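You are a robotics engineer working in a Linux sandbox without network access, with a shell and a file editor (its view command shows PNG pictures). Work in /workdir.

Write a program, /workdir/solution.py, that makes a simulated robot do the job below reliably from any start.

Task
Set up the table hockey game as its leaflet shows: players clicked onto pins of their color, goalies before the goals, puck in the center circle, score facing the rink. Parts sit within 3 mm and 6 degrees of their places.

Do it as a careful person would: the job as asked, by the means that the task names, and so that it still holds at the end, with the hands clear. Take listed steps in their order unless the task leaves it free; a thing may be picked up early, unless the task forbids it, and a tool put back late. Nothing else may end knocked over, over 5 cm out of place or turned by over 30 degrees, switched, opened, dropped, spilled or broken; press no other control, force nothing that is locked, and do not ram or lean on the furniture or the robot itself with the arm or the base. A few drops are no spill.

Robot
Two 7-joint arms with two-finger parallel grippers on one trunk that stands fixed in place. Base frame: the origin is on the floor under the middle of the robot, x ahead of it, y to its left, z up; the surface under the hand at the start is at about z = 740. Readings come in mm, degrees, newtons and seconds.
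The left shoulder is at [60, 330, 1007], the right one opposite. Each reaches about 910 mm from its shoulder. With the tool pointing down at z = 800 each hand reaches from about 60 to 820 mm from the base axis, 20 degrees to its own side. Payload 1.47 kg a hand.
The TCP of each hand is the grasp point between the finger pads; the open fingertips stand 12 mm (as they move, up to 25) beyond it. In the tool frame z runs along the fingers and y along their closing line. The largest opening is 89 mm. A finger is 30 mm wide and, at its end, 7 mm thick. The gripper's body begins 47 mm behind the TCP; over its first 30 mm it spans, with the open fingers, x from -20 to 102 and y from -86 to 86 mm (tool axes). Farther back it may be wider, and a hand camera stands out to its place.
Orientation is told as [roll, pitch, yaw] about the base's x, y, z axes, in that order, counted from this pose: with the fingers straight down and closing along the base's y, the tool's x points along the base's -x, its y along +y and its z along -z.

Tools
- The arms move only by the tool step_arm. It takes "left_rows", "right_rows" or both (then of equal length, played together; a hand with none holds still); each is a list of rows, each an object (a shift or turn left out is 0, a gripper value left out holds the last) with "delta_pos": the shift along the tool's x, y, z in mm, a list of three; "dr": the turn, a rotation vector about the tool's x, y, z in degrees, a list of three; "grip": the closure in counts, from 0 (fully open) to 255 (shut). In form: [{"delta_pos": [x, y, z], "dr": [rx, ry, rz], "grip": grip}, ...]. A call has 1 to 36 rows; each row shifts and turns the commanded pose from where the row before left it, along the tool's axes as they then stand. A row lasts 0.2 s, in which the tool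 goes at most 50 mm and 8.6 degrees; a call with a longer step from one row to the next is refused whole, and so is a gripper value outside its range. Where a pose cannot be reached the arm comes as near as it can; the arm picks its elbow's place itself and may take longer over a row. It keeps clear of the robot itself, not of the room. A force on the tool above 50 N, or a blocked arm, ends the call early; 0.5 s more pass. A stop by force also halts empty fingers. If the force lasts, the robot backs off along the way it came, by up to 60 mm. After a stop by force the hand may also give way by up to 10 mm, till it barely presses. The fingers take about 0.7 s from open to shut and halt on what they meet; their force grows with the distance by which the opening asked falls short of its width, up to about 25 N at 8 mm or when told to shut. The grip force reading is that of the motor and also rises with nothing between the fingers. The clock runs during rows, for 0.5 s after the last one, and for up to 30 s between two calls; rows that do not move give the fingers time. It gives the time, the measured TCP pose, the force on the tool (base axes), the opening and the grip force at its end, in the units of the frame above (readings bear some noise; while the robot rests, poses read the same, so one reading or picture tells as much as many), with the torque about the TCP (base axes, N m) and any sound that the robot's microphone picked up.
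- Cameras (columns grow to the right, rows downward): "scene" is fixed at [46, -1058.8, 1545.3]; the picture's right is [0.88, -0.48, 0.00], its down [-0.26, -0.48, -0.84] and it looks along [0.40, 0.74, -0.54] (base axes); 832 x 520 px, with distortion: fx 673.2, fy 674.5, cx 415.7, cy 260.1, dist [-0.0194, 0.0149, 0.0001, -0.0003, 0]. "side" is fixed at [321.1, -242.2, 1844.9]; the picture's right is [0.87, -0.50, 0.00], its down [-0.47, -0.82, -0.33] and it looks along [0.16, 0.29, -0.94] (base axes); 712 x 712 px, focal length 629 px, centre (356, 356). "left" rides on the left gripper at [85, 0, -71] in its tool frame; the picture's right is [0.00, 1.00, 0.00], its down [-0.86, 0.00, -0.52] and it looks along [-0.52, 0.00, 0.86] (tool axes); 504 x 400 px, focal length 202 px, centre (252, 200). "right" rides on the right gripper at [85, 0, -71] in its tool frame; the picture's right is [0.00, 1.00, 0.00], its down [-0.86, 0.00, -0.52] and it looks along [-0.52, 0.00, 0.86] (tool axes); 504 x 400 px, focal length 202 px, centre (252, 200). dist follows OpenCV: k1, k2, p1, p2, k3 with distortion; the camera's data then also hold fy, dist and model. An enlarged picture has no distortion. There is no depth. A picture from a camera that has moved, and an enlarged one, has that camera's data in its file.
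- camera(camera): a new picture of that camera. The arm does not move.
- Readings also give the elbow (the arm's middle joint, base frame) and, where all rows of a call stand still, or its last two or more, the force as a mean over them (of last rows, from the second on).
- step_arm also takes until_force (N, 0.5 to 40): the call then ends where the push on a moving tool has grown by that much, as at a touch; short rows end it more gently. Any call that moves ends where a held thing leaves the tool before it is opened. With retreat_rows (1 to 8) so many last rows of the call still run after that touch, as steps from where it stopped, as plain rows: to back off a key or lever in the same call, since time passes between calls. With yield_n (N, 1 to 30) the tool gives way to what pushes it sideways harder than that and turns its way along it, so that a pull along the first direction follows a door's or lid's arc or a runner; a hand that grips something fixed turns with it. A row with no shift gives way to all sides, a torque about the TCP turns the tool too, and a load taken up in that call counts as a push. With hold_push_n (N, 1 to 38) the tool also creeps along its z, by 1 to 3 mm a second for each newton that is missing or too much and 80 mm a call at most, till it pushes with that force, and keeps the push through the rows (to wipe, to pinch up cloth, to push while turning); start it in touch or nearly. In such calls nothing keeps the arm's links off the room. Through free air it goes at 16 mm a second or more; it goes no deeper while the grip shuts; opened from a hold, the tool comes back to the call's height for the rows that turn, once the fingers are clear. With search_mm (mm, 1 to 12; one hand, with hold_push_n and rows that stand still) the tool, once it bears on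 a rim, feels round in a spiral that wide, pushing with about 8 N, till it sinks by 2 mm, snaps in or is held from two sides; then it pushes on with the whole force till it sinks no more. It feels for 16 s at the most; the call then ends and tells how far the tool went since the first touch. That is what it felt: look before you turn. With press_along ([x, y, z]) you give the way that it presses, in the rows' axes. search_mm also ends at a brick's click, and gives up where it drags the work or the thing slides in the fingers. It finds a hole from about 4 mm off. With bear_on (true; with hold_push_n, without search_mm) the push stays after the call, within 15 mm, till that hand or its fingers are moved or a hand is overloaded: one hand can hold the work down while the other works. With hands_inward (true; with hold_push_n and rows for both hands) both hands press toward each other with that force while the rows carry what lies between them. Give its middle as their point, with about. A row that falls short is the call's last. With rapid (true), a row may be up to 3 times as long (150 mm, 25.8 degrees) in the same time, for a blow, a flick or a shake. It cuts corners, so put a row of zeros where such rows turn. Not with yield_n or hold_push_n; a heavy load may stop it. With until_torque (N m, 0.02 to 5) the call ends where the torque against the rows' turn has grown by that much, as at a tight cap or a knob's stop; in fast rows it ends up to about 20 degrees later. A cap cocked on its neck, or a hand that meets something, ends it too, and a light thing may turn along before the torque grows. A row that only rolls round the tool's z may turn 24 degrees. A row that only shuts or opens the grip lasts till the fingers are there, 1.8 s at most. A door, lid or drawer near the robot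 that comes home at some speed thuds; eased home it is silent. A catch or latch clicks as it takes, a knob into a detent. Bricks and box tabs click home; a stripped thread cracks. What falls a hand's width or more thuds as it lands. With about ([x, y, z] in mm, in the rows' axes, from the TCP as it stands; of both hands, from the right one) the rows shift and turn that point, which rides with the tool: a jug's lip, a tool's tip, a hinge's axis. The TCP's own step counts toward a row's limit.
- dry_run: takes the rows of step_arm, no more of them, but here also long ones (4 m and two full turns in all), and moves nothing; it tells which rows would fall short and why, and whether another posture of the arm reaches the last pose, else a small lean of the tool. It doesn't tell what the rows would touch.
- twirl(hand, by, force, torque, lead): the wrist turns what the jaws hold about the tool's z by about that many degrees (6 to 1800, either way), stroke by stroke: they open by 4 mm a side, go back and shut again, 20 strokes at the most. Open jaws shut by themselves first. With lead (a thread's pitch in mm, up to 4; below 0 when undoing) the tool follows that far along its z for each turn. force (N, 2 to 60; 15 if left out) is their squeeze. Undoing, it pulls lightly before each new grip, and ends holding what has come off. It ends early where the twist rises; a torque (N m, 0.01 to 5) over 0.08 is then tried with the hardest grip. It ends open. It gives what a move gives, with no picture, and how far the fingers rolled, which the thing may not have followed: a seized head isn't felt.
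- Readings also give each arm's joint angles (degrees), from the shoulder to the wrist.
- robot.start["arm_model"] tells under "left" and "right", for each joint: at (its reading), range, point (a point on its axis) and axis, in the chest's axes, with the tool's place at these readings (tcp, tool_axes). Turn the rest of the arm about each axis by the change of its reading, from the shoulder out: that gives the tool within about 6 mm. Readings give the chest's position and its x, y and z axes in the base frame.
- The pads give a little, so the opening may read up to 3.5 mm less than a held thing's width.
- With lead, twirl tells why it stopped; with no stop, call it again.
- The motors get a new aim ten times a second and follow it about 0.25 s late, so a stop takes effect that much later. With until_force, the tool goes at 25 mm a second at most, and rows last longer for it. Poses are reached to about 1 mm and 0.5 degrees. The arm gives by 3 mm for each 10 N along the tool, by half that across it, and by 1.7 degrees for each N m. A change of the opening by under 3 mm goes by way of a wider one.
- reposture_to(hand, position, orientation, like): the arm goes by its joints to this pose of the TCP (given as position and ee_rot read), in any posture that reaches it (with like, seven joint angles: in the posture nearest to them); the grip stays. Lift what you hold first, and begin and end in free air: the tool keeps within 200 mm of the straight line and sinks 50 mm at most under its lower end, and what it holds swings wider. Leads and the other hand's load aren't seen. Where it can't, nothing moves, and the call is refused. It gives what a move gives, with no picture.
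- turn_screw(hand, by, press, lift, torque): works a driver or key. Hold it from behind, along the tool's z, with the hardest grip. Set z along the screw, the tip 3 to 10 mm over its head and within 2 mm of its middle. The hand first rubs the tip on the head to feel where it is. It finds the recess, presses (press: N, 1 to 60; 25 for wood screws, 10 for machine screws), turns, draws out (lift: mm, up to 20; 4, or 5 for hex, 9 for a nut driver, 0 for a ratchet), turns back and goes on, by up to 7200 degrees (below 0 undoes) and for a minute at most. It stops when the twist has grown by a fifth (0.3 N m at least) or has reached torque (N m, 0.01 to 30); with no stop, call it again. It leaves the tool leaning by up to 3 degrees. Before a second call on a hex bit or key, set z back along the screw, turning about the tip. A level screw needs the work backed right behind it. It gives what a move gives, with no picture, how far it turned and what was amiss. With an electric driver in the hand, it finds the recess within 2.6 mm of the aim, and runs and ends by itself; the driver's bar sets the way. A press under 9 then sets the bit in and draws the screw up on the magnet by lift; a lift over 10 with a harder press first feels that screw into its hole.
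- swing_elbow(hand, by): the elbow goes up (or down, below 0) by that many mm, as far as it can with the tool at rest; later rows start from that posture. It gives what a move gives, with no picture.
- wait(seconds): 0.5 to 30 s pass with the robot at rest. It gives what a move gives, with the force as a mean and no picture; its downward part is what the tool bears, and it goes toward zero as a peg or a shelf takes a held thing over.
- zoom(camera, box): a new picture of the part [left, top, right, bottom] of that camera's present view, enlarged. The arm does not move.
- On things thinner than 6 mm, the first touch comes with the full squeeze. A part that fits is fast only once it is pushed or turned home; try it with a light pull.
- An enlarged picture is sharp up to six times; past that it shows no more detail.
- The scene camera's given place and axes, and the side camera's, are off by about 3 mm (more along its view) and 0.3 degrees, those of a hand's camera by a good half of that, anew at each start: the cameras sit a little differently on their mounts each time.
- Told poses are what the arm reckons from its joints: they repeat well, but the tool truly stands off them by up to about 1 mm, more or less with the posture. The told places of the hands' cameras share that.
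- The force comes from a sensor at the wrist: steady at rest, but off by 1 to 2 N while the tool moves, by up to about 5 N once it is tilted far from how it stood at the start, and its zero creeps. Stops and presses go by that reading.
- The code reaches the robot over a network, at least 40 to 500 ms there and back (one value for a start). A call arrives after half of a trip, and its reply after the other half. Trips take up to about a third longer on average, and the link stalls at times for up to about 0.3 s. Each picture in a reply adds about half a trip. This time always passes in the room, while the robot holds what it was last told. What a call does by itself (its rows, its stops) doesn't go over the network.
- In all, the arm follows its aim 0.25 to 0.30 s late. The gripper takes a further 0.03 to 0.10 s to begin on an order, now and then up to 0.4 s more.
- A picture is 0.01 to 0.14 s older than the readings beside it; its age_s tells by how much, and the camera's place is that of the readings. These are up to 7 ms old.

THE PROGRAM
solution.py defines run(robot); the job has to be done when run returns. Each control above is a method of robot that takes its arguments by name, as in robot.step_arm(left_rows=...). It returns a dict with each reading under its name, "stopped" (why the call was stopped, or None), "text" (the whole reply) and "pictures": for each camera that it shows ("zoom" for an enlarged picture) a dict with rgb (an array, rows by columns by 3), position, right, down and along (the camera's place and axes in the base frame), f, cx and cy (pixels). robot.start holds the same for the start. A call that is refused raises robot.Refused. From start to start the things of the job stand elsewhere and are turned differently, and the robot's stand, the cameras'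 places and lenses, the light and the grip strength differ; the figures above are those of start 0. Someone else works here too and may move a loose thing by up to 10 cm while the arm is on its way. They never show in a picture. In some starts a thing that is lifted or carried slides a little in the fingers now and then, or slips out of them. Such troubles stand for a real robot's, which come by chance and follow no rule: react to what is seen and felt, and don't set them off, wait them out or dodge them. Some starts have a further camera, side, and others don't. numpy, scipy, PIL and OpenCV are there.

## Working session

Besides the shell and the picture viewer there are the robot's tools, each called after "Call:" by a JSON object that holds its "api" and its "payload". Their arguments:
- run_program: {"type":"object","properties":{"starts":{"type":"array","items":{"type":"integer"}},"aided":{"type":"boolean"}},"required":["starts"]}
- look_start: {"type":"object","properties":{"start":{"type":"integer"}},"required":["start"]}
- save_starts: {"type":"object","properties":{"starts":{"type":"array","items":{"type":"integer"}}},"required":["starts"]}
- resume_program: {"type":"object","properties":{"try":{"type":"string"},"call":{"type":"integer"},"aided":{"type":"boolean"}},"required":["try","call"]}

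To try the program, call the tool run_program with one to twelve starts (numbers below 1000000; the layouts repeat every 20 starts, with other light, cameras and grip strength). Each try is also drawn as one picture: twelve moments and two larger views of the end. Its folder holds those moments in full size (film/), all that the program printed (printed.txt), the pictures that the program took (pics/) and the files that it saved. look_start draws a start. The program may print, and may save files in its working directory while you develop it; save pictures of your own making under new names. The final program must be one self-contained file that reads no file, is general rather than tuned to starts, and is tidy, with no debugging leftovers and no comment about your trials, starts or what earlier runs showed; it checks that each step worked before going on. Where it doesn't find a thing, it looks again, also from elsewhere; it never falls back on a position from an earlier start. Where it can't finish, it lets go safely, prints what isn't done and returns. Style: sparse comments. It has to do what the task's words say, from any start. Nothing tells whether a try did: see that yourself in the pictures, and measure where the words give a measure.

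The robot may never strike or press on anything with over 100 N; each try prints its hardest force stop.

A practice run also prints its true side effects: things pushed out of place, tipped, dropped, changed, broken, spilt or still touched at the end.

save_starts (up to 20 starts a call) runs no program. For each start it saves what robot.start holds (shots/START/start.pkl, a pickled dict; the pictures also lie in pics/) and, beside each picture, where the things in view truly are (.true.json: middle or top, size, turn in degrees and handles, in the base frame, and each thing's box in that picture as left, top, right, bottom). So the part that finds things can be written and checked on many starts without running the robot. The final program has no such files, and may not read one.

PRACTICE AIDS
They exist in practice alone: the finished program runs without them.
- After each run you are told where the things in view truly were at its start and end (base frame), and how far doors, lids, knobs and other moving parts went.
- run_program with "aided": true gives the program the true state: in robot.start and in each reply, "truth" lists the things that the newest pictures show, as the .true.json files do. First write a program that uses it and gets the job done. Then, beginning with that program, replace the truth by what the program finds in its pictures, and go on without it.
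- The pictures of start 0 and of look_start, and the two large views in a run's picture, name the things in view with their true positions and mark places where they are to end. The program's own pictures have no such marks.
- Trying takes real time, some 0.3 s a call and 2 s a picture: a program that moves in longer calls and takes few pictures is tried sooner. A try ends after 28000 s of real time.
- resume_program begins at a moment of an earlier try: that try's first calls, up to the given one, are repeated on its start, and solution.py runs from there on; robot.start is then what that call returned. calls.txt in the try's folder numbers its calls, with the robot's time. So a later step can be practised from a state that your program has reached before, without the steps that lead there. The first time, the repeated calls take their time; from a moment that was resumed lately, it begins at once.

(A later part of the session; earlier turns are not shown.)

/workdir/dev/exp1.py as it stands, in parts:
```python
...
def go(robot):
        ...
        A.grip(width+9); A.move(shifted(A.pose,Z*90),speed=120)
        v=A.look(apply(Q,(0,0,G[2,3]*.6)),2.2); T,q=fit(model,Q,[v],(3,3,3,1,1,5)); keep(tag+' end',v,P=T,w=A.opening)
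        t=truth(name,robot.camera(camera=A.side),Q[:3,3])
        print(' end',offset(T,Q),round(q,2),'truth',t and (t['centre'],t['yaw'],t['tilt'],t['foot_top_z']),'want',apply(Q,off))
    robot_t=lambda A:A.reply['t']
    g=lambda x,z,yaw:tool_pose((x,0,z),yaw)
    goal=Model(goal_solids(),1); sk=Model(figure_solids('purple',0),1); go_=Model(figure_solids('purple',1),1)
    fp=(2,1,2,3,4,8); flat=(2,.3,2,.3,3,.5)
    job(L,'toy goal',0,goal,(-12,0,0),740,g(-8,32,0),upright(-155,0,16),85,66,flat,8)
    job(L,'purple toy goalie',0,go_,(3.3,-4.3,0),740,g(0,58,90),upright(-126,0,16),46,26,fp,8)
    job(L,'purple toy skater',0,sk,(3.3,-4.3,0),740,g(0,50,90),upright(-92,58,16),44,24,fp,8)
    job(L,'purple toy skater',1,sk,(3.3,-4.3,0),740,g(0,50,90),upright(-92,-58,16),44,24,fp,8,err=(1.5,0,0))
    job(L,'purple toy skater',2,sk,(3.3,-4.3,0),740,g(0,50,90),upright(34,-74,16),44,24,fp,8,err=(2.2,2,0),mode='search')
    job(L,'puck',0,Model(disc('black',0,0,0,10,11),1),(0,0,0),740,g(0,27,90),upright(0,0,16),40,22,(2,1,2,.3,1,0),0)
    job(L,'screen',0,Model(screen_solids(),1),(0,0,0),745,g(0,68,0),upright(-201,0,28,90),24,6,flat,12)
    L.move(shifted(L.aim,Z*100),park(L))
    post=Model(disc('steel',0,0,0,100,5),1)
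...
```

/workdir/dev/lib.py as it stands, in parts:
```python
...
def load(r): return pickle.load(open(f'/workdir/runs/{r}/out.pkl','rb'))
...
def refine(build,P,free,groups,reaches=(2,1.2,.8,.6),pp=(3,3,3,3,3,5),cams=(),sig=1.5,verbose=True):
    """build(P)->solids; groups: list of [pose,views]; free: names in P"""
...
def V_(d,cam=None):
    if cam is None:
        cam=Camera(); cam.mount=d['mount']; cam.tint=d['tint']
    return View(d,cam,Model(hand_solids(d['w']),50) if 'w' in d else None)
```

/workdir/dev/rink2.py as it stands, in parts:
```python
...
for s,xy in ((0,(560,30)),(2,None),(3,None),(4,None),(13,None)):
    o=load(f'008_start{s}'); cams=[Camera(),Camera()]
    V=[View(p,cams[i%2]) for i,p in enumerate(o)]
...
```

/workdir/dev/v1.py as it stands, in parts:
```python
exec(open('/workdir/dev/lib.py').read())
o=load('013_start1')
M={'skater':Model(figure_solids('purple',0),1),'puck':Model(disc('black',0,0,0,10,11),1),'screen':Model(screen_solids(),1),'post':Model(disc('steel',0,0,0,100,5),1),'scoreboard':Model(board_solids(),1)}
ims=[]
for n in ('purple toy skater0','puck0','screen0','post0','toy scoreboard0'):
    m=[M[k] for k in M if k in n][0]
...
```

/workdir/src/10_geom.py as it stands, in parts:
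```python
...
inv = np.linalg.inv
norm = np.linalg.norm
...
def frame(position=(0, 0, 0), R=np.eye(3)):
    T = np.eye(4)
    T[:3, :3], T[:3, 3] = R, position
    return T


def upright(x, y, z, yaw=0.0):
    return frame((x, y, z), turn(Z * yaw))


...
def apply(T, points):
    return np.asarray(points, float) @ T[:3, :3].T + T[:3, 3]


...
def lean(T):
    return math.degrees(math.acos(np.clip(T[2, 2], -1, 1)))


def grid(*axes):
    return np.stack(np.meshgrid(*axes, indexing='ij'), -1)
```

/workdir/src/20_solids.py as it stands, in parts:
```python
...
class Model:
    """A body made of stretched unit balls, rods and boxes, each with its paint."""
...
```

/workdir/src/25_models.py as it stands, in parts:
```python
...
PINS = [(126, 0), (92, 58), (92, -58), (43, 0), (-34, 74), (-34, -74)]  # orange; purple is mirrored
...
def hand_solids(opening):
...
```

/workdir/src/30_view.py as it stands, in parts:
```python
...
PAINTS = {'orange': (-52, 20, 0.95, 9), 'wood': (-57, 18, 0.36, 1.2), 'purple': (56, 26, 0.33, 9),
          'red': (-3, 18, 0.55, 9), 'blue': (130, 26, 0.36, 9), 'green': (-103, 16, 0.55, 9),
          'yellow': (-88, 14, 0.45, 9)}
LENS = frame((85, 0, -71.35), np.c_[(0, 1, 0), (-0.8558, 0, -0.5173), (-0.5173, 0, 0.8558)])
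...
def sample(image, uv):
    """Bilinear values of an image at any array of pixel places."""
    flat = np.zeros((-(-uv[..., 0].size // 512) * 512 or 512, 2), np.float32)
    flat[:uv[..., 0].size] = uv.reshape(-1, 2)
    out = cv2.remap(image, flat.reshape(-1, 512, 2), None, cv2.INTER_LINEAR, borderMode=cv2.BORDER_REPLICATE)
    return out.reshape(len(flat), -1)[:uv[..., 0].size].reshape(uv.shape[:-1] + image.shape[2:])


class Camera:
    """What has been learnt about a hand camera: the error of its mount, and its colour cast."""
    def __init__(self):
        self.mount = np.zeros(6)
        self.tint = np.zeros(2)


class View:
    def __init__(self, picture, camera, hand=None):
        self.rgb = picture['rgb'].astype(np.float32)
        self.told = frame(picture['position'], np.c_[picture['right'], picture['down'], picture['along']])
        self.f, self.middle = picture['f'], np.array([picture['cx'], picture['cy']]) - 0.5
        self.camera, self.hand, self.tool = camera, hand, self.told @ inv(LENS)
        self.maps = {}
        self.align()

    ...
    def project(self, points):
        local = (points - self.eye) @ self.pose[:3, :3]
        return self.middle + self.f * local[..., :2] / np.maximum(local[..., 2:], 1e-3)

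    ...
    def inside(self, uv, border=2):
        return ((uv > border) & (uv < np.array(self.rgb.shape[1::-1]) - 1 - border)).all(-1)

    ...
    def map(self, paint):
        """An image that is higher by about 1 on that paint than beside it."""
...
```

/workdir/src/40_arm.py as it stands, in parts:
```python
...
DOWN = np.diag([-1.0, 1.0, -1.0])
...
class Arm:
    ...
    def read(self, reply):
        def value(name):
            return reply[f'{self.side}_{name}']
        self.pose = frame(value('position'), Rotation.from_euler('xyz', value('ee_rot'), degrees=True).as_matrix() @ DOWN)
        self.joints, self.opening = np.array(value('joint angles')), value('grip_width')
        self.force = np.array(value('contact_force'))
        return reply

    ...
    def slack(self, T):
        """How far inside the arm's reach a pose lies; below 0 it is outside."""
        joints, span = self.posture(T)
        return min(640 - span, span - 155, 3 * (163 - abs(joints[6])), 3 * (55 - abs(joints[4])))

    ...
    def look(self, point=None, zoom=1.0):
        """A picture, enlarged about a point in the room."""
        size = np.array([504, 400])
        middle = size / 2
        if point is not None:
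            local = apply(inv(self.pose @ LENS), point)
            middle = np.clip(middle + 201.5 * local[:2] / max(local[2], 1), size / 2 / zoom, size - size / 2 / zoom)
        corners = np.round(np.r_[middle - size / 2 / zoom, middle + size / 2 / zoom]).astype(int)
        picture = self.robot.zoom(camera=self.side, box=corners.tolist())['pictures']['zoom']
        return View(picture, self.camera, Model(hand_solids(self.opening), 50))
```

```bash
cd /workdir; head -42 runs/014_start1/printed.txt | cut -c1-200; python3 - <<'E'
exec(open('/workdir/dev/lib.py').read())
o=load('014_start1')['dry']
import re
rows=[]
for T,(q,D),t in o:
    ok='every row is in reach' in t
    rows.append((D,ok,q,T,t))
for D,ok,q,T,t in sorted(rows,key=lambda r:r[0]):
    if (not ok and D<660) or (ok and (D<165 or D>635 or abs(q[6])>165 or abs(q[4])>50)):
        print(round(D),ok,q.round().astype(int),round(norm(T[:2,3]-(60,-330))),T[2,3],round(lean(T@frame(R=DOWN))),'' if ok else re.sub(r'\s+',' ',t)[30:230])
E
```

```text
after repose [ 0.4  0.   0.   0.   0.  -0.2]
moved read [-0.3  0.3 -0.1  0.   0.1 -0.1] pic [-0.02  0.91 -0.48  0.02 -0.06 -0.12]
t: 7.7
left_position: [209.8, 590.0, 1080.2]
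left_ee_rot: [0.1, -0.1, -120.0]
left_contact_force: [0.0, -0.4, 0.2]
left_ft_torque: [0.05, 0.01, -0.01]
left_grip_width: 88.8
left_finger_force: 0.1
left_joint angles: [-57.8, -34.6, -1.6, 129.3, -0.8, 85.4, 0.9]
left_elbow: [-6.9, 227.0, 1278.1]
right_position: [449.7, -149.7, 879.9]
right_ee_rot: [-0.1, 0.0, -90.1]
right_contact_force: [0.1, -0.1, -0.1]
right_ft_torque: [0.02, 0.0, 0.0]
right_grip_width: 88.8
right_finger_force: 0.1
right_joint angles: [18.0, -0.7, 6.8, 133.1, 0.1, 47.7, -65.2]
right_elbow: [104.1, -309.0, 1300.9]
right joints allow a turn about the tool's z of: [240.0, -110.0]
chest position: [0.1, 0.0, 1007.0]
chest axes: [[1.0, 0.0001, 0.0], [-0.0001, 1.0, 0.0], [0.0, 0.0, 1.0]]
again read [-0.3  0.3 -0.1  0.   0.1 -0.1] pic [ 0.09  0.66 -0.33  0.05 -0.09 -0.15]
wait read [-0.2  0.1  0.   0.1 -0.  -0.1] pic [ 0.1   0.67 -0.33  0.05 -0.11 -0.16]
still read [-0.2  0.1  0.   0.1 -0.  -0.1] pic [ 0.1   0.67 -0.33  0.05 -0.11 -0.16]
[1. 0. 0.] 0.4 read [-0.7  0.1  0.   0.1 -0.  -0.1] pic [-0.31  0.67 -0.33  0.05 -0.1  -0.16]
[1. 0. 0.] 0.4 read [ 0.  -0.5 -0.2  0.1 -0.  -0.1] pic [ 0.32  0.08 -0.43  0.06 -0.11 -0.14]
[1. 0. 0.] 0.4 read [-0.4 -0.3 -0.1  0.1 -0.  -0.1] pic [-0.15  0.18 -0.43  0.06 -0.12 -0.13]
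[1. 0. 0.] 0.4 read [ 0.4  0.3 -0.3  0.   0.  -0.1] pic [ 0.89  1.   -0.27  0.08 -0.09 -0.15]
[1. 0. 0.] 0.4 read [ 0.1  0.4 -0.1  0.1 -0.  -0.1] pic [ 0.51  1.01 -0.18  0.09 -0.1  -0.15]
[1. 0. 0.] -0.4 read [ 0.5  0.4 -0.1  0.1 -0.  -0.1] pic [ 0.91  1.   -0.18  0.08 -0.1  -0.15]
[1. 0. 0.] -0.4 read [ 0.1  0.7  0.1  0.1 -0.  -0.1] pic [ 0.04  1.17 -0.23  0.05 -0.12 -0.14]
[1. 0. 0.] -0.4 read [ 0.1 -0.7  0.3  0.1 -0.  -0.1] pic [ 0.12  0.39  0.14  0.07 -0.12 -0.15]
[1. 0. 0.] -0.4 read [ 0.4 -0.5  0.2  0.1 -0.  -0.1] pic [ 0.52  0.49  0.04  0.07 -0.11 -0.14]
[1. 0. 0.] -0.4 read [-0.2  0.3 -0.1  0.1 -0.  -0.1] pic [ 0.14  0.78 -0.15  0.07 -0.11 -0.13]
[0. 1. 0.] 0.4 read [-0.2 -0.2 -0.1  0.1 -0.  -0.1] pic [ 0.2   0.28 -0.25  0.07 -0.1  -0.14]
[0. 1. 0.] 0.4 read [ 0.2  0.1  0.   0.   0.  -0.1] pic [ 0.4   0.66 -0.23  0.05 -0.11 -0.16]
[0. 1. 0.] 0.4 read [ 0.2 -0.4  0.1  0.1 -0.  -0.1] pic [ 0.4   0.17 -0.23  0.05 -0.12 -0.17]
[0. 1. 0.] 0.4 read [ 0.2 -0.8  0.1  0.1 -0.  -0.1] pic [ 0.39 -0.23 -0.23  0.05 -0.12 -0.17]
[0. 1. 0.] 0.4 read [-0.1  0.3 -0.2  0.   0.  -0.1] pic [ 0.01  0.98 -0.46  0.07 -0.1  -0.14]
[0. 1. 0.] -0.4 read [-0.1  0.6 -0.2  0.1 -0.  -0.1] pic [ 0.11  1.29 -0.46  0.07 -0.1  -0.15]
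[0. 1. 0.] -0.4 read [ 0.4 -0.4  0.   0.1 -0.  -0.1] pic [ 0.49  0.28 -0.05  0.07 -0.1  -0.16]
39 False [-78 -91   0 203  48  46 -78] 254 880.0 45 ow 9, 10, 11, 12 (row 9: joint 4 at its end (1 is at the shoulder); short by 4.0 mm and 1.0 degrees; no clear posture reaches the last pose from here; it does with the tool turned by [12.0, 5.0, 8.0] 
40 False [  16  -97    0  203  -31   72 -118] 172 790.0 30 ow 10, 11, 12 (row 10: joint 4 at its end (1 is at the shoulder); short by 6.0 mm and 1.0 degrees; no clear posture reaches the last pose from here; it does with the tool turned by [-2.0, 13.0, -7.0] 
55 False [ 52 -74   0 201   4  34 -46] 209 790.0 20 ow 10, 11, 12 (row 10: joint 4 at its end (1 is at the shoulder); short by 6.0 mm and 0.0 degrees; another posture of the arm reaches the last pose)
61 False [-12 -68   0 198 -21  36 -37] 201 790.0 20 ow 11, 12 (row 11: joint 4 at its end (1 is at the shoulder); short by 17.0 mm and 3.0 degrees; another posture of the arm reaches the last pose)
66 False [ 23 -75   0 196   8  51 -72] 175 790.0 10 ow 11, 12 (row 11: joint 2, 4 at its end (1 is at the shoulder); short by 7.0 mm and 0.0 degrees; another posture of the arm reaches the last pose)
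89 False [-99  28   0 190 -50 -63 178] 238 790.0 45 ow 8, 9, 10, 11, 12 (row 8: joint 4 at its end (1 is at the shoulder); short by 21.0 mm and 18.0 degrees; no clear posture reaches the last pose from here; it does with the tool turned by [5.0, 14.0, 
97 False [ -30  -56    0  189  -11   17 -149] 154 790.0 30 ow 8, 9, 10, 11, 12 (row 8: joint 2, 4 at its end (1 is at the shoulder); short by 7.0 mm and 1.0 degrees; no clear posture reaches the last pose from here)
109 False [ 31 -38   0 186   8  23 108] 223 790.0 10 ow 12 (row 12: the arm would meet the robot's body; short by 6.0 mm and 4.0 degrees; another posture of the arm reaches the last pose)
112 True [ 47 -44   0 185  16  40 111] 186 790.0 10 
113 False [ -79 -106    0  185   46   98  -66] 207 950.0 45 ow 11, 12 (row 11: joint 2, 4 at its end (1 is at the shoulder); short by 21.0 mm and 8.0 degrees; another posture of the arm reaches the last pose)
118 False [   5  -57    0  184   61   43 -127] 272 880.0 45 ow 12 (row 12: joint 4 at its end (1 is at the shoulder); short by 8.0 mm and 2.0 degrees; another posture of the arm reaches the last pose)
119 True [ 17 -81   0 184  20  70  37] 191 880.0 20 
122 True [ 56 -67   0 183   8  45  52] 244 880.0 20 
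122 True [ 15 -40   0 183   0  37  38] 194 790.0 0 
127 False [ -20  -72    0  182   49   62 -105] 163 880.0 45 ow 9, 10, 11, 12 (row 9: joint 2, 4 at its end (1 is at the shoulder); short by 17.0 mm and 5.0 degrees; no clear posture reaches the last pose from here; it does with the tool turned by [-6.0, 25.0, 
135 True [ -3 -32   0 181 -46  44 160] 200 790.0 30 
135 True [  3 -58   0 181   6  38  30] 264 880.0 20 
137 True [ 79 -72   0 180 -27  87  44] 152 880.0 30 
142 True [ 15 -77   0 179   0  78 157] 153 880.0 0 
147 False [   9  -73    0  178    0   75 -179] 161 880.0 0 ow 12 (row 12: the arm would meet the robot's body; short by 7.0 mm and 3.0 degrees; no clear posture reaches the last pose from here; it does with the tool turned by [-12.0, 9.0, 0.0] degrees about t
151 True [ -19  -29    0  178   32   40 -144] 207 790.0 20 
154 True [  61  -28    0  177    0   31 -143] 227 790.0 0 
157 True [  -6  -21    0  177   55   13 -124] 273 790.0 20 
157 True [-31 -60   0 177 -22  63   7] 209 880.0 20 
160 True [ 15 -24   0 176 -21  25   1] 251 790.0 10 
163 True [-44 -46   0 175  15  33  76] 289 880.0 20 
167 False [120  19   0 175  87 -44 176] 257 790.0 45 ow 9, 10, 11, 12 (row 9: the arm would meet the robot's body; short by 29.0 mm and 19.0 degrees; no clear posture reaches the last pose from here; it does with the tool turned by [-7.0, -9.0, -10.0] d
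182 True [  10  -52    0  172    0   61 -170] 213 880.0 0 
182 True [  54  -15    0  172   59   11 -174] 297 790.0 20 
222 True [ -24  -26    0  164  -53   62 -108] 286 880.0 45 
243 True [ -43  -30    0  160    0   50 -176] 287 880.0 0 
247 True [-11 -52   0 159  14  87 173] 179 950.0 20 
248 True [-19  -1   0 159  55  55 -11] 274 790.0 45 
254 True [  56  -47    0  158    0   69 -167] 244 950.0 0 
260 True [ 69   1   0 157 -52  57 163] 276 790.0 45 
305 True [  1 -31   0 148   9  92 167] 191 950.0 30 
537 True [  0  37   0  91  63  35 -52] 709 880.0 45 
559 True [20 41  0 84 60 40 -8] 728 880.0 45 
641 True [ 13  53   0  41   0  86 162] 688 950.0 0 
653 True [ 30  69   0  23 -45  94 116] 715 950.0 45 
659 False [  10   77    0   23  -13   95 -167] 672 790.0 20 ow 12 (row 12: the arm is stretched; short by 11.0 mm and 2.0 degrees; no clear posture reaches the last pose from here; it does with the tool turned by [0.0, -14.0, 4.0] degrees about the base axes)
```

```bash
cd /workdir; python3 - <<'E'
s=open('src/30_view.py').read()
s=s.replace("""def __init__(self, picture, camera, hand=None):""","""def __init__(self, picture, camera, tool=None, hand=None):""")
s=s.replace("self.camera, self.hand, self.tool = camera, hand, self.told @ inv(LENS)","self.camera, self.tool, self.hand = camera, tool, hand")
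open('src/30_view.py','w').write(s)
s=open('src/40_arm.py').read()
s=s.replace("return View(picture, self.camera, Model(","return View(picture, self.camera, self.pose, Model(")
s=s.replace("min(640 - span, span - 155, 3 * (163 - abs(joints[6])), 3 * (55 - abs(joints[4])))","min(642 - span, span - 140, 3 * (165 - abs(joints[6])), 3 * (65 - abs(joints[4])))")
open('src/40_arm.py','w').write(s)
s=open('dev/lib.py').read()
s=s.replace("return View(d,cam,Model(hand_solids(d['w']),50) if 'w' in d else None)","""v=View(d,cam); T=d.get('tool'); v.tool=T if isinstance(T,np.ndarray) else v.told@inv(LENS); v.hand=Model(hand_solids(d.get('w',88.7)),50)
    return v
def truth(s):
    T={}
    for f in glob.glob(f'/workdir/shots/{s%20}/pics/*.true.json'):
        for t in json.load(open(f))['things']: T[(t['name'],tuple(t['centre']))]=t
    return list(T.values())""")
open('dev/lib.py','w').write(s)
E
cat > dev/col.py <<'E'
exec(open('/workdir/dev/lib.py').read())
RK={0:(569.6,30.4),2:(420,30.5),3:(520.8,-120),4:(469.2,-173),13:(470,-171.2)}
def ch(v,P):
    uv=v.project(np.array(P,float)); k=v.inside(uv)&(uv[...,1]<225)
    if k.sum()<1: return None
    c=np.log(np.median(sample(v.rgb,uv[k]),0)+3); return np.array([c[0]-c[1],c[2]-c[1],np.exp(c[1])])
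def hs(c,t): a,b=c[:2]-t[:2]; return f'({np.degrees(np.arctan2(b,a)):4.0f},{np.hypot(a,b):.2f},{c[2]:3.0f})'
for s,xy in RK.items():
    o=load(f'008_start{s}'); K=upright(*xy,740,-90); tr=truth(s)
    for side in (0,1):
        V=[V_(p,Camera()) for p in o[side::2]]
        F=[c for v in V if (c:=ch(v,apply(K,grid(np.arange(-170,171,20),np.arange(-85,86,20),[16]).reshape(-1,3)))) is not None]
        t=np.median(F,0); print(s,side,'floor',t,np.std(F,0))
        def rep(n,P):
            C=[c for v in V if (c:=ch(v,P)) is not None]
            if C: print('   ',n,hs(np.median(C,0),t),end='')
        rep('Odisc',apply(K,[(x+4,y,16) for x,y in PINS])); rep('Pdisc',apply(K,[(-x+4,y,16) for x,y in PINS])); rep('wood',apply(K,[(x,-116,40) for x in range(-200,200,30)]))
        rep('table',apply(K,[(x,y,0) for x in range(-200,200,30) for y in (-150,150)]))
        for n,z in (('purple toy',783),('orange toy',783),('end screen',810),('scoreboard',785),('puck',750)):
            P=[(*t_['centre'][:2],z) for t_ in tr if n in t_['name'] and 'post' not in t_['name']]
            rep(n[:6],P)
        rep('goal',[apply(upright(*t_['centre'][:2],740,t_['yaw']),(12,0,36)) for t_ in tr if t_['name']=='toy goal'])
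        print()
E
python3 dev/col.py
cat > dev/bias.py <<'E'
exec(open('/workdir/dev/rink1.py').read().split("g=[[")[0])
P.update(floor=16,top=39.5,half=(210,125),inner=(192,107),g=126,d=(92,58),c=43,w=(34,74),r=9,blue=64,hole=(40,116),hr=5.2,slot=(201,2.1,55.2),dot=3.8,lw=(.65,.75))
for gam in (1,1.6,2.2):
  for S in (V[:3],V[3:]):
    for v in S:
        for p in PAINTS: v.map(p)
        v.map('black'); v.raw=getattr(v,'raw',v.rgb); v.rgb=(v.raw/255)**gam*255
    cam.mount=np.array([-1.64,-1.49,4.9,-.16,-.03,-.05])
    Q=refine(build,P,['r','dot','hr','lw','slot'],[[upright(470.89,-119.4,740,-90.03),S]],reaches=(1.5,1,.7),pp=(1,1,0,0,0,1),cams=[cam],verbose=False)
    print(gam,[Q[k] for k in('r','dot','hr','lw','slot')])
E
python3 dev/bias.py
```

```text
0 0 floor [  0.03  -0.03 150.23] [0.01 0.   9.54]
    Odisc ( -53,1.10, 81)    Pdisc (  49,0.67, 42)    wood ( -56,0.46,105)    table ( -48,0.24, 85)    purple (  47,0.62, 45)    orange ( -48,0.94, 71)    end sc ( 130,0.61, 62)    puck (  14,0.06, 36)    goal (  -8,0.29, 94)
0 1 floor [  0.02  -0.03 157.06] [0.01 0.   6.44]
    Odisc ( -52,0.95, 85)    Pdisc (  50,0.62, 44)    wood ( -61,0.42,119)    table ( -64,0.25, 83)    orange ( -47,0.92, 72)    scoreb (  41,0.06, 44)    goal (  -3,0.75, 47)
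2 0 floor [  0.05  -0.04 127.44] [0.01 0.01 7.17]
    Odisc ( -58,1.26, 66)    Pdisc (  49,0.72, 32)    wood ( -56,0.46, 85)    table ( -69,0.06, 59)    purple (  46,0.82, 27)    end sc ( 133,0.73, 59)    puck (  64,0.08, 29)    goal ( -11,0.39, 56)
2 1 floor [  0.03   0.   152.56] [0.01 0.02 7.59]
    Odisc ( -54,1.01, 79)    Pdisc (  51,0.60, 59)    wood ( -57,0.41,121)    table ( -71,0.04, 56)    purple (  48,0.72, 34)    orange ( -55,1.13, 75)    scoreb (  39,0.05, 30)    goal (  -4,1.06, 46)
3 0 floor [  0.06  -0.08 166.52] [0.   0.01 2.52]
    Odisc ( -60,1.36, 82)    Pdisc (  50,0.80, 46)    wood ( -56,0.47,112)    table ( -55,0.25, 91)    purple (  36,0.47, 54)    end sc ( 125,0.54, 66)    puck ( -38,0.13, 24)    goal (  -6,0.93, 49)
3 1 floor [  0.01  -0.06 181.67] [0.   0.   6.52]
    Odisc ( -53,1.04, 86)    Pdisc (  50,0.58, 56)    wood ( -57,0.43,127)    table ( -58,0.24,102)    purple (  35,0.56, 50)    orange ( -47,0.90, 76)    scoreb ( -27,0.09, 30)    goal (  -5,0.97, 54)
4 0 floor [  0.03  -0.01 131.98] [ 0.01  0.01 15.09]
    Odisc ( -57,1.18, 78)    Pdisc (  49,0.81, 38)    wood ( -54,0.46, 92)    table ( -53,0.17, 69)    purple (  44,0.72, 27)    end sc ( 114,0.34, 38)    puck (  72,0.07, 35)    goal (  -0,0.89, 45)
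4 1 floor [  0.06  -0.02 155.92] [ 0.   0.  10.3]
    Odisc ( -46,0.90, 78)    Pdisc (  50,0.66, 44)    wood ( -56,0.43,101)    table ( -61,0.27, 83)    orange ( -41,0.82, 73)    scoreb (  17,0.09, 31)    goal (  -4,0.98, 37)
13 0 floor [  0.05   0.01 175.33] [0.01 0.01 1.83]
    Odisc ( -50,0.90, 98)    Pdisc (  50,0.83, 45)    wood ( -57,0.47,114)    table ( -53,0.19, 84)    purple (  35,0.43, 49)    end sc ( 118,0.45, 68)    puck (  40,0.05, 40)    goal (  -3,0.72, 60)
13 1 floor [ -0.     0.04 187.61] [0.   0.   3.14]
    Odisc ( -48,0.94, 95)    Pdisc (  51,0.64, 58)    wood ( -57,0.42,127)    table ( -59,0.28, 95)    purple (  45,0.72, 36)    orange ( -51,1.10, 76)    scoreb (   2,0.07, 39)    goal (  -2,0.70, 71)
1 [array(8.7), array(3.64), array(5.19), array([0.65, 1.02]), array([200.96,   2.05,  55.69])]
1 [array(8.96), array(4.02), array(5.2), array([0.63, 0.74]), array([201.  ,   2.21,  55.18])]
1.6 [array(8.75), array(3.67), array(5.29), array([0.65, 1.06]), array([200.98,   2.17,  55.96])]
1.6 [array(8.98), array(4.06), array(5.33), array([0.64, 0.76]), array([200.99,   2.25,  55.19])]
2.2 [array(8.77), array(3.71), array(5.38), array([0.65, 1.13]), array([201.  ,   2.24,  55.9 ])]
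2.2 [array(9.), array(4.06), array(5.36), array([0.65, 0.77]), array([200.99,   2.28,  55.2 ])]
```

```bash
cd /workdir && ls && ls src dev my runs && cat src/10_geom.py src/20_solids.py src/25_models.py
```

```text
dev
my
pics
runs
shots
solution.py
src
start0
dev:
bias.py
build.py
col.py
exp1.py
exp2.py
fig1.py
figP.pkl
goal1.py
hand1.py
lib.py
rest1.py
rink1.py
rink2.py
v1.py

my:
base.py
fig0.py
floor.png
kin.py
rinkm.py
sheet.py
sheet0.png
sheet12.png
sheet16.png
sheet4.png
sheet8.png
t.png
top.png
tri.py

runs:
002_start1
003_start0
004_start0
005_start0
006_start0
007_start0
008_start0
008_start13
008_start2
008_start3
008_start4
008_start5
009_start0
010_start1
011_start1
012_start1
013_start1
014_start1

src:
10_geom.py
20_solids.py
25_models.py
30_view.py
40_arm.py
"""Sets up the table hockey game in the order of its leaflet.

Parts are found in the hand cameras' pictures by fitting the outlines of small solid models.
Lengths are in mm, angles in degrees, poses are 4x4 matrices in the base frame.
"""
import math
from itertools import product

import cv2
import numpy as np
from scipy import ndimage
from scipy.spatial import cKDTree
from scipy.spatial.transform import Rotation

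TABLE = 740.0
X, Y, Z = np.eye(3)
inv = np.linalg.inv
norm = np.linalg.norm


# ---------------------------------------------------------------- geometry

def unit(v):
    return v / (norm(v, axis=-1, keepdims=True) + 1e-12)


def wrap(angle):
    return (angle + 180) % 360 - 180


def turn(vector):
    return Rotation.from_rotvec(vector, degrees=True).as_matrix()


def turn_of(R):
    return Rotation.from_matrix(R).as_rotvec(degrees=True)


def frame(position=(0, 0, 0), R=np.eye(3)):
    T = np.eye(4)
    T[:3, :3], T[:3, 3] = R, position
    return T


def upright(x, y, z, yaw=0.0):
    return frame((x, y, z), turn(Z * yaw))


def shifted(T, shift):
    return frame(T[:3, 3] + shift, T[:3, :3])


def nudged(T, step):
    """Shifts a pose by step[:3] and turns it about its own origin by step[3:]."""
    return frame(T[:3, 3] + step[:3], turn(step[3:]) @ T[:3, :3])


def offset(A, B):
    return np.r_[A[:3, 3] - B[:3, 3], turn_of(A[:3, :3] @ B[:3, :3].T)]


def apply(T, points):
    return np.asarray(points, float) @ T[:3, :3].T + T[:3, 3]


def heading(v):
    return math.degrees(math.atan2(v[1], v[0]))


def lean(T):
    return math.degrees(math.acos(np.clip(T[2, 2], -1, 1)))


def grid(*axes):
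    return np.stack(np.meshgrid(*axes, indexing='ij'), -1)


# ---------------------------------------------------------------- solid models

BALL, ROD, BOX = range(3)


def ball(paint, centre, radii):
    return [(BALL, paint, np.array(centre, float), np.diag(np.ones(3) * radii))]


def box(paint, low, high):
    low, high = np.array(low, float), np.array(high, float)
    return [(BOX, paint, (low + high) / 2, np.diag(abs(high - low) / 2))]


def rod(paint, a, b, radii, shape=ROD):
    a, b = np.array(a, float), np.array(b, float)
    along = unit(b - a)
    u = unit(np.cross(Y if abs(along[1]) < 0.9 else Z, along))
    ru, rv = np.ones(2) * radii
    return [(shape, paint, (a + b) / 2, np.c_[u * ru, np.cross(along, u) * rv, (b - a) / 2])]


def disc(paint, x, y, low, high, radius):
    return rod(paint, (x, y, low), (x, y, high), radius)


def limb(paint, joints, radius):
    return sum([ball(paint, p, radius) for p in joints]
               + [rod(paint, a, b, radius) for a, b in zip(joints, joints[1:])], [])


class Model:
    """A body made of stretched unit balls, rods and boxes, each with its paint."""

    def __init__(self, solids, step=1.5):
        self.shape, self.paint, self.centre, self.axes = map(np.array, zip(*solids))
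        self.to_unit = inv(self.axes)
        seeds = []
        for i, (shape, size) in enumerate(zip(self.shape, norm(self.axes, axis=1))):
            def spread(length):
                n = int(np.clip(length / step, 2, 48))
                return (np.arange(n) + 0.5) / n * 2 - 1
            ring = np.pi * spread(2 * np.pi * size[0])
            if shape == BALL:
                seeds += [(i, 1, math.cos(a), math.sin(a), 0, 0, 0, 0) for a in ring]
            elif shape == ROD:
                for end in (-1, 1) if size[2] > 0.2 else (1,):
                    seeds += [(i, 0, math.cos(a), math.sin(a), end, -math.sin(a), math.cos(a), 0) for a in ring]
                    seeds += [(i, 2, end, 0, h, 0, 0, 1) for h in spread(2 * size[2]) if size[2] > 0.2]
            else:
                for k, a, b in product(range(3), (-1, 1), (-1, 1)):
                    seeds += [(i, 0, *np.roll((h, a, b), k), *np.roll(X, k)) for h in spread(2 * size[k])
                              if size[k] > 0.6]
        seeds = np.array(seeds)
        self.owner, self.sort = seeds[:, :2].T.astype(int)
        self.seed, self.tangent = seeds[:, 2:5], seeds[:, 5:]

    def cast(self, eye, rays):
        """Distance to the first solid along each ray, and its index (-1 for none)."""
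        depth = np.full((len(self.shape), len(rays)), np.inf, np.float32)
        origins = np.einsum('kij,kj->ki', self.to_unit, eye - self.centre)[..., None]
        with np.errstate(all='ignore'):
            for shape in set(self.shape):
                k = self.shape == shape
                o, d = origins[k], self.to_unit[k] @ rays.T
                n = (3, 2, 0)[shape]
                near, far = 0.0, np.inf
                if n:
                    a, b = (d[:, :n] ** 2).sum(1), (d[:, :n] * o[:, :n]).sum(1)
                    root = np.sqrt(b * b - a * ((o[:, :n] ** 2).sum(1) - 1))
                    near, far = (-b - root) / a, (-b + root) / a
                for j in range(n, 3):
                    mid, half = -o[:, j] / d[:, j], 1 / abs(d[:, j])
                    near, far = np.maximum(near, mid - half), np.minimum(far, mid + half)
                depth[k] = np.where((near < far) & (near > 0), near, np.inf)
        first = depth.min(0)
        return first, np.where(np.isfinite(first), depth.argmin(0), -1)

    def outline(self, eye):
        """Points where one paint ends as seen from the eye: point, outward normal, paint, paint beyond."""
        i, point, tangent = self.owner, self.seed.copy(), self.tangent.copy()
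        e = np.einsum('kij,kj->ki', self.to_unit, eye - self.centre)[i]
        k = self.sort == 1
        far = np.maximum(norm(e[k], axis=1, keepdims=True), 1.001)
        u = unit(np.cross(e[k], (0.31, 0.95, 0.04)))
        v = np.cross(unit(e[k]), u)
        c, s = point[k, :1], point[k, 1:2]
        point[k] = e[k] / far ** 2 + np.sqrt(1 - far ** -2) * (c * u + s * v)
        tangent[k] = c * v - s * u
        k = self.sort == 2
        a = np.arctan2(e[k, 1], e[k, 0]) + point[k, 0] * np.arccos(1 / np.maximum(norm(e[k, :2], axis=1), 1))
        point[k, 0], point[k, 1] = np.cos(a), np.sin(a)
        point = self.centre[i] + np.einsum('nij,nj->ni', self.axes[i], point)
        normal = unit(np.cross(np.einsum('nij,nj->ni', self.axes[i], tangent), point - eye))
        depth, hit = self.cast(eye, unit(np.r_[point - 0.25 * normal, point + 0.25 * normal] - eye))
        depth, hit = depth.reshape(2, -1), hit.reshape(2, -1)
        flip = hit[0] != i
        own, other = np.where(flip, hit[::-1], hit)
        paint = np.r_[self.paint, ['']]
        keep = (own == i) & (paint[other] != paint[i]) & \
               (np.where(flip, depth[0], depth[1]) > norm(point - eye, axis=1) - 1.5)
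        normal[flip] *= -1
        return point[keep], normal[keep], paint[i[keep]]

    def cloud(self, step):
        """Points on the surface, about a step apart."""
        clouds = []
        for shape, centre, axes in zip(self.shape, self.centre, self.axes):
            u = grid(*[np.linspace(-1, 1, 2 + int(2 * s / step)) for s in norm(axes, axis=0)]).reshape(-1, 3)
            u = u[abs(u).max(1) == 1]
            n = (3, 2, 1)[shape]
            u[:, :n] /= np.maximum(norm(u[:, :n], axis=1, keepdims=True), 1)
            clouds.append(centre + u @ axes.T)
        return np.concatenate(clouds)

    def distance(self, points):
        """The least distance from the points to the boxes round the solids; below 0 inside."""
        size = norm(self.axes, axis=1)[..., None]
        out = (abs(self.to_unit @ (points.T - self.centre[..., None])) - 1) * size
        return (norm(np.maximum(out, 0), axis=1) + np.minimum(out.max(1), 0)).min(initial=np.inf)


FLOOR, BOARDS = 16.0, 40.0
PINS = [(126, 0), (92, 58), (92, -58), (43, 0), (-34, 74), (-34, -74)]  # orange; purple is mirrored
TEAMS = {'purple': -1, 'orange': 1}
GOAL_LINE, SLOT, HOLE = 155, 201, (40, 116)


def rink_solids():
    solids = box('none', (-192, -107, 0), (192, 107, FLOOR)) + disc('blue', 0, 0, FLOOR, FLOOR + 0.05, 3.8)
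    for team, s in TEAMS.items():
        solids += box('wood', (-210, s * 107, 0), (210, s * 125, BOARDS))
        solids += box('wood', (s * 192, -125, 0), (s * 210, 125, BOARDS))
        solids += box('blue', (s * 64 - 0.65, -107, FLOOR), (s * 64 + 0.65, 107, FLOOR + 0.05))
        solids += box('red', (-0.75, s * 25, FLOOR), (0.75, s * 107, FLOOR + 0.05))
        solids += box('red', (s * GOAL_LINE - 0.3, -95, FLOOR), (s * GOAL_LINE + 0.3, 95, FLOOR + 0.05))
        solids += box('black', (s * SLOT - 2.1, -55.2, BOARDS), (s * SLOT + 2.1, 55.2, BOARDS + 0.05))
        solids += disc('black', s * HOLE[0], HOLE[1], BOARDS, BOARDS + 0.05, 5.2)
        for x, y in PINS:
            solids += disc(team, s * x, y, FLOOR, FLOOR + 0.05, 8.9) + disc('none', s * x, y, FLOOR, FLOOR + 8, 1.5)
        for t in (-1, 1):
            solids += disc('none', s * GOAL_LINE, t * 30, FLOOR, FLOOR + 8, 1.5)
            solids += rod('none', (s * 162, t * 115, 20), (s * 200, t * 77, 20), (19.9, 8), BOX)
    return solids


def figure_solids(team, goalie):
    trim = 'white' if team == 'orange' else 'green'
    solids = (disc(team, 0, 0, 0, 11.6, 10.6) + ball(team, (0, 0, 40.7), (8.7, 6.9, 9.9))
              + ball('wood', (0, -0.8, 54.9), 6.2) + ball(team, (0, 0.1, 58.6), (7.1, 7.1, 5))
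              + ball('white', (0, -6.9, 53), 2.65) + disc(trim, 0, 0, 33.5, 33.8, (8.25, 6.5))
              + limb(team, [(8.45, 0.4, 45.6), (10.5, -2, 38.2), (3.1, -7.7, 33.2)], 3)
              + limb(team, [(-8.45, 0.4, 45.6), (-10.5, -2, 38.2), (-2.9, -7.8, 39.2)], 3)
              + rod('wood', (-3.8, -8.8, 41.2), (8.2, -14.6, 3.3), (0.85, 1.15), BOX)
              + rod('wood', (8.2, -14.6, 3.3), (16.3, -15.6, 2.8), (0.5, 1.3), BOX))
    for s, ankle in ((1, (5.9, 3.3, 12.5)), (-1, (-6.1, -2.8, 13))):
        solids += ball('wood', (s * 6.1, 0.2, 62.6), (2.25, 1.5, 2.5))
        if goalie:
            solids += ball('white', (s * 12.4, -5.8, 35.6), (4.2, 3.5, 5))
            solids += box('white', (s * 1.1, -6, 12.5), (s * 9.5, 4, 31))
        else:
            solids += limb('black', [(s * 4.35, 1.6, 31.3), (s * 4.85, -1.75, 23.9)], 3.7)
            solids += limb(trim, [(s * 4.85, -1.75, 23.9), ankle], 2.55)
    return solids


def goal_solids():
    half = [(0, 30, 5), (0, 30, 31), (0, 28.65, 34.15), (0, 25.5, 35.5)]
    solids = limb('red', half + [(x, -y, z) for x, y, z in half[::-1]], 2.7) + box('red', (-29, -31.5, 0), (-26, 31.5, 3))
    for y in (-30, 30):
        solids += disc('red', 0, y, 0, 11, 4.7) + box('red', (-29, y - 1.5, 0), (0, y + 1.5, 3))
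    return solids


def board_solids():
    return box('black', (-60, -11, 0), (60, 11, 46)) + sum(
        (rod('yellow', (x, -11, 17.6), (x, -11.1, 17.6), (8.9, 12.1)) for x in (-29, 29)), [])


def screen_solids():
    return box('blue', (-55, -3, 60), (55, 3, 66)) + box('white', (-54, -2, 0), (54, 2, 60))


def finger_tip(opening):
    """How far the fingertips stand beyond the TCP."""
    return math.sqrt(55 ** 2 - (opening / 2 - 8.9) ** 2) - 30


def hand_solids(opening):
    y, tip = opening / 2, finger_tip(opening)
    solids = (box('none', (-22, -53, -50), (22, 53, -90)) + box('none', (-38, -53, -90), (38, 53, -150))
              + box('none', (-57, -30, -85), (0, 30, -125)) + box('none', (-52, -52, -150), (52, 52, -300))
              + box('none', (75, -13, -72), (111, 13, -103)) + box('none', (30, -13, -95), (90, 13, -130)))
    for s in (-1, 1):
        solids += box('none', (-15.5, s * y, tip), (15.5, s * (y + 7), tip - 50))
        solids += box('none', (-11, s * y, tip - 10), (11, s * (y + 14), tip - 50))
        solids += rod('none', (0, s * (y + 12), tip - 44), (0, s * (0.7 * y + 45), tip - 77), (17, 9), BOX)
        solids += box('none', (-12, s * 40, tip - 72), (12, s * (0.7 * y + 53), tip - 95))
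    return solids
```

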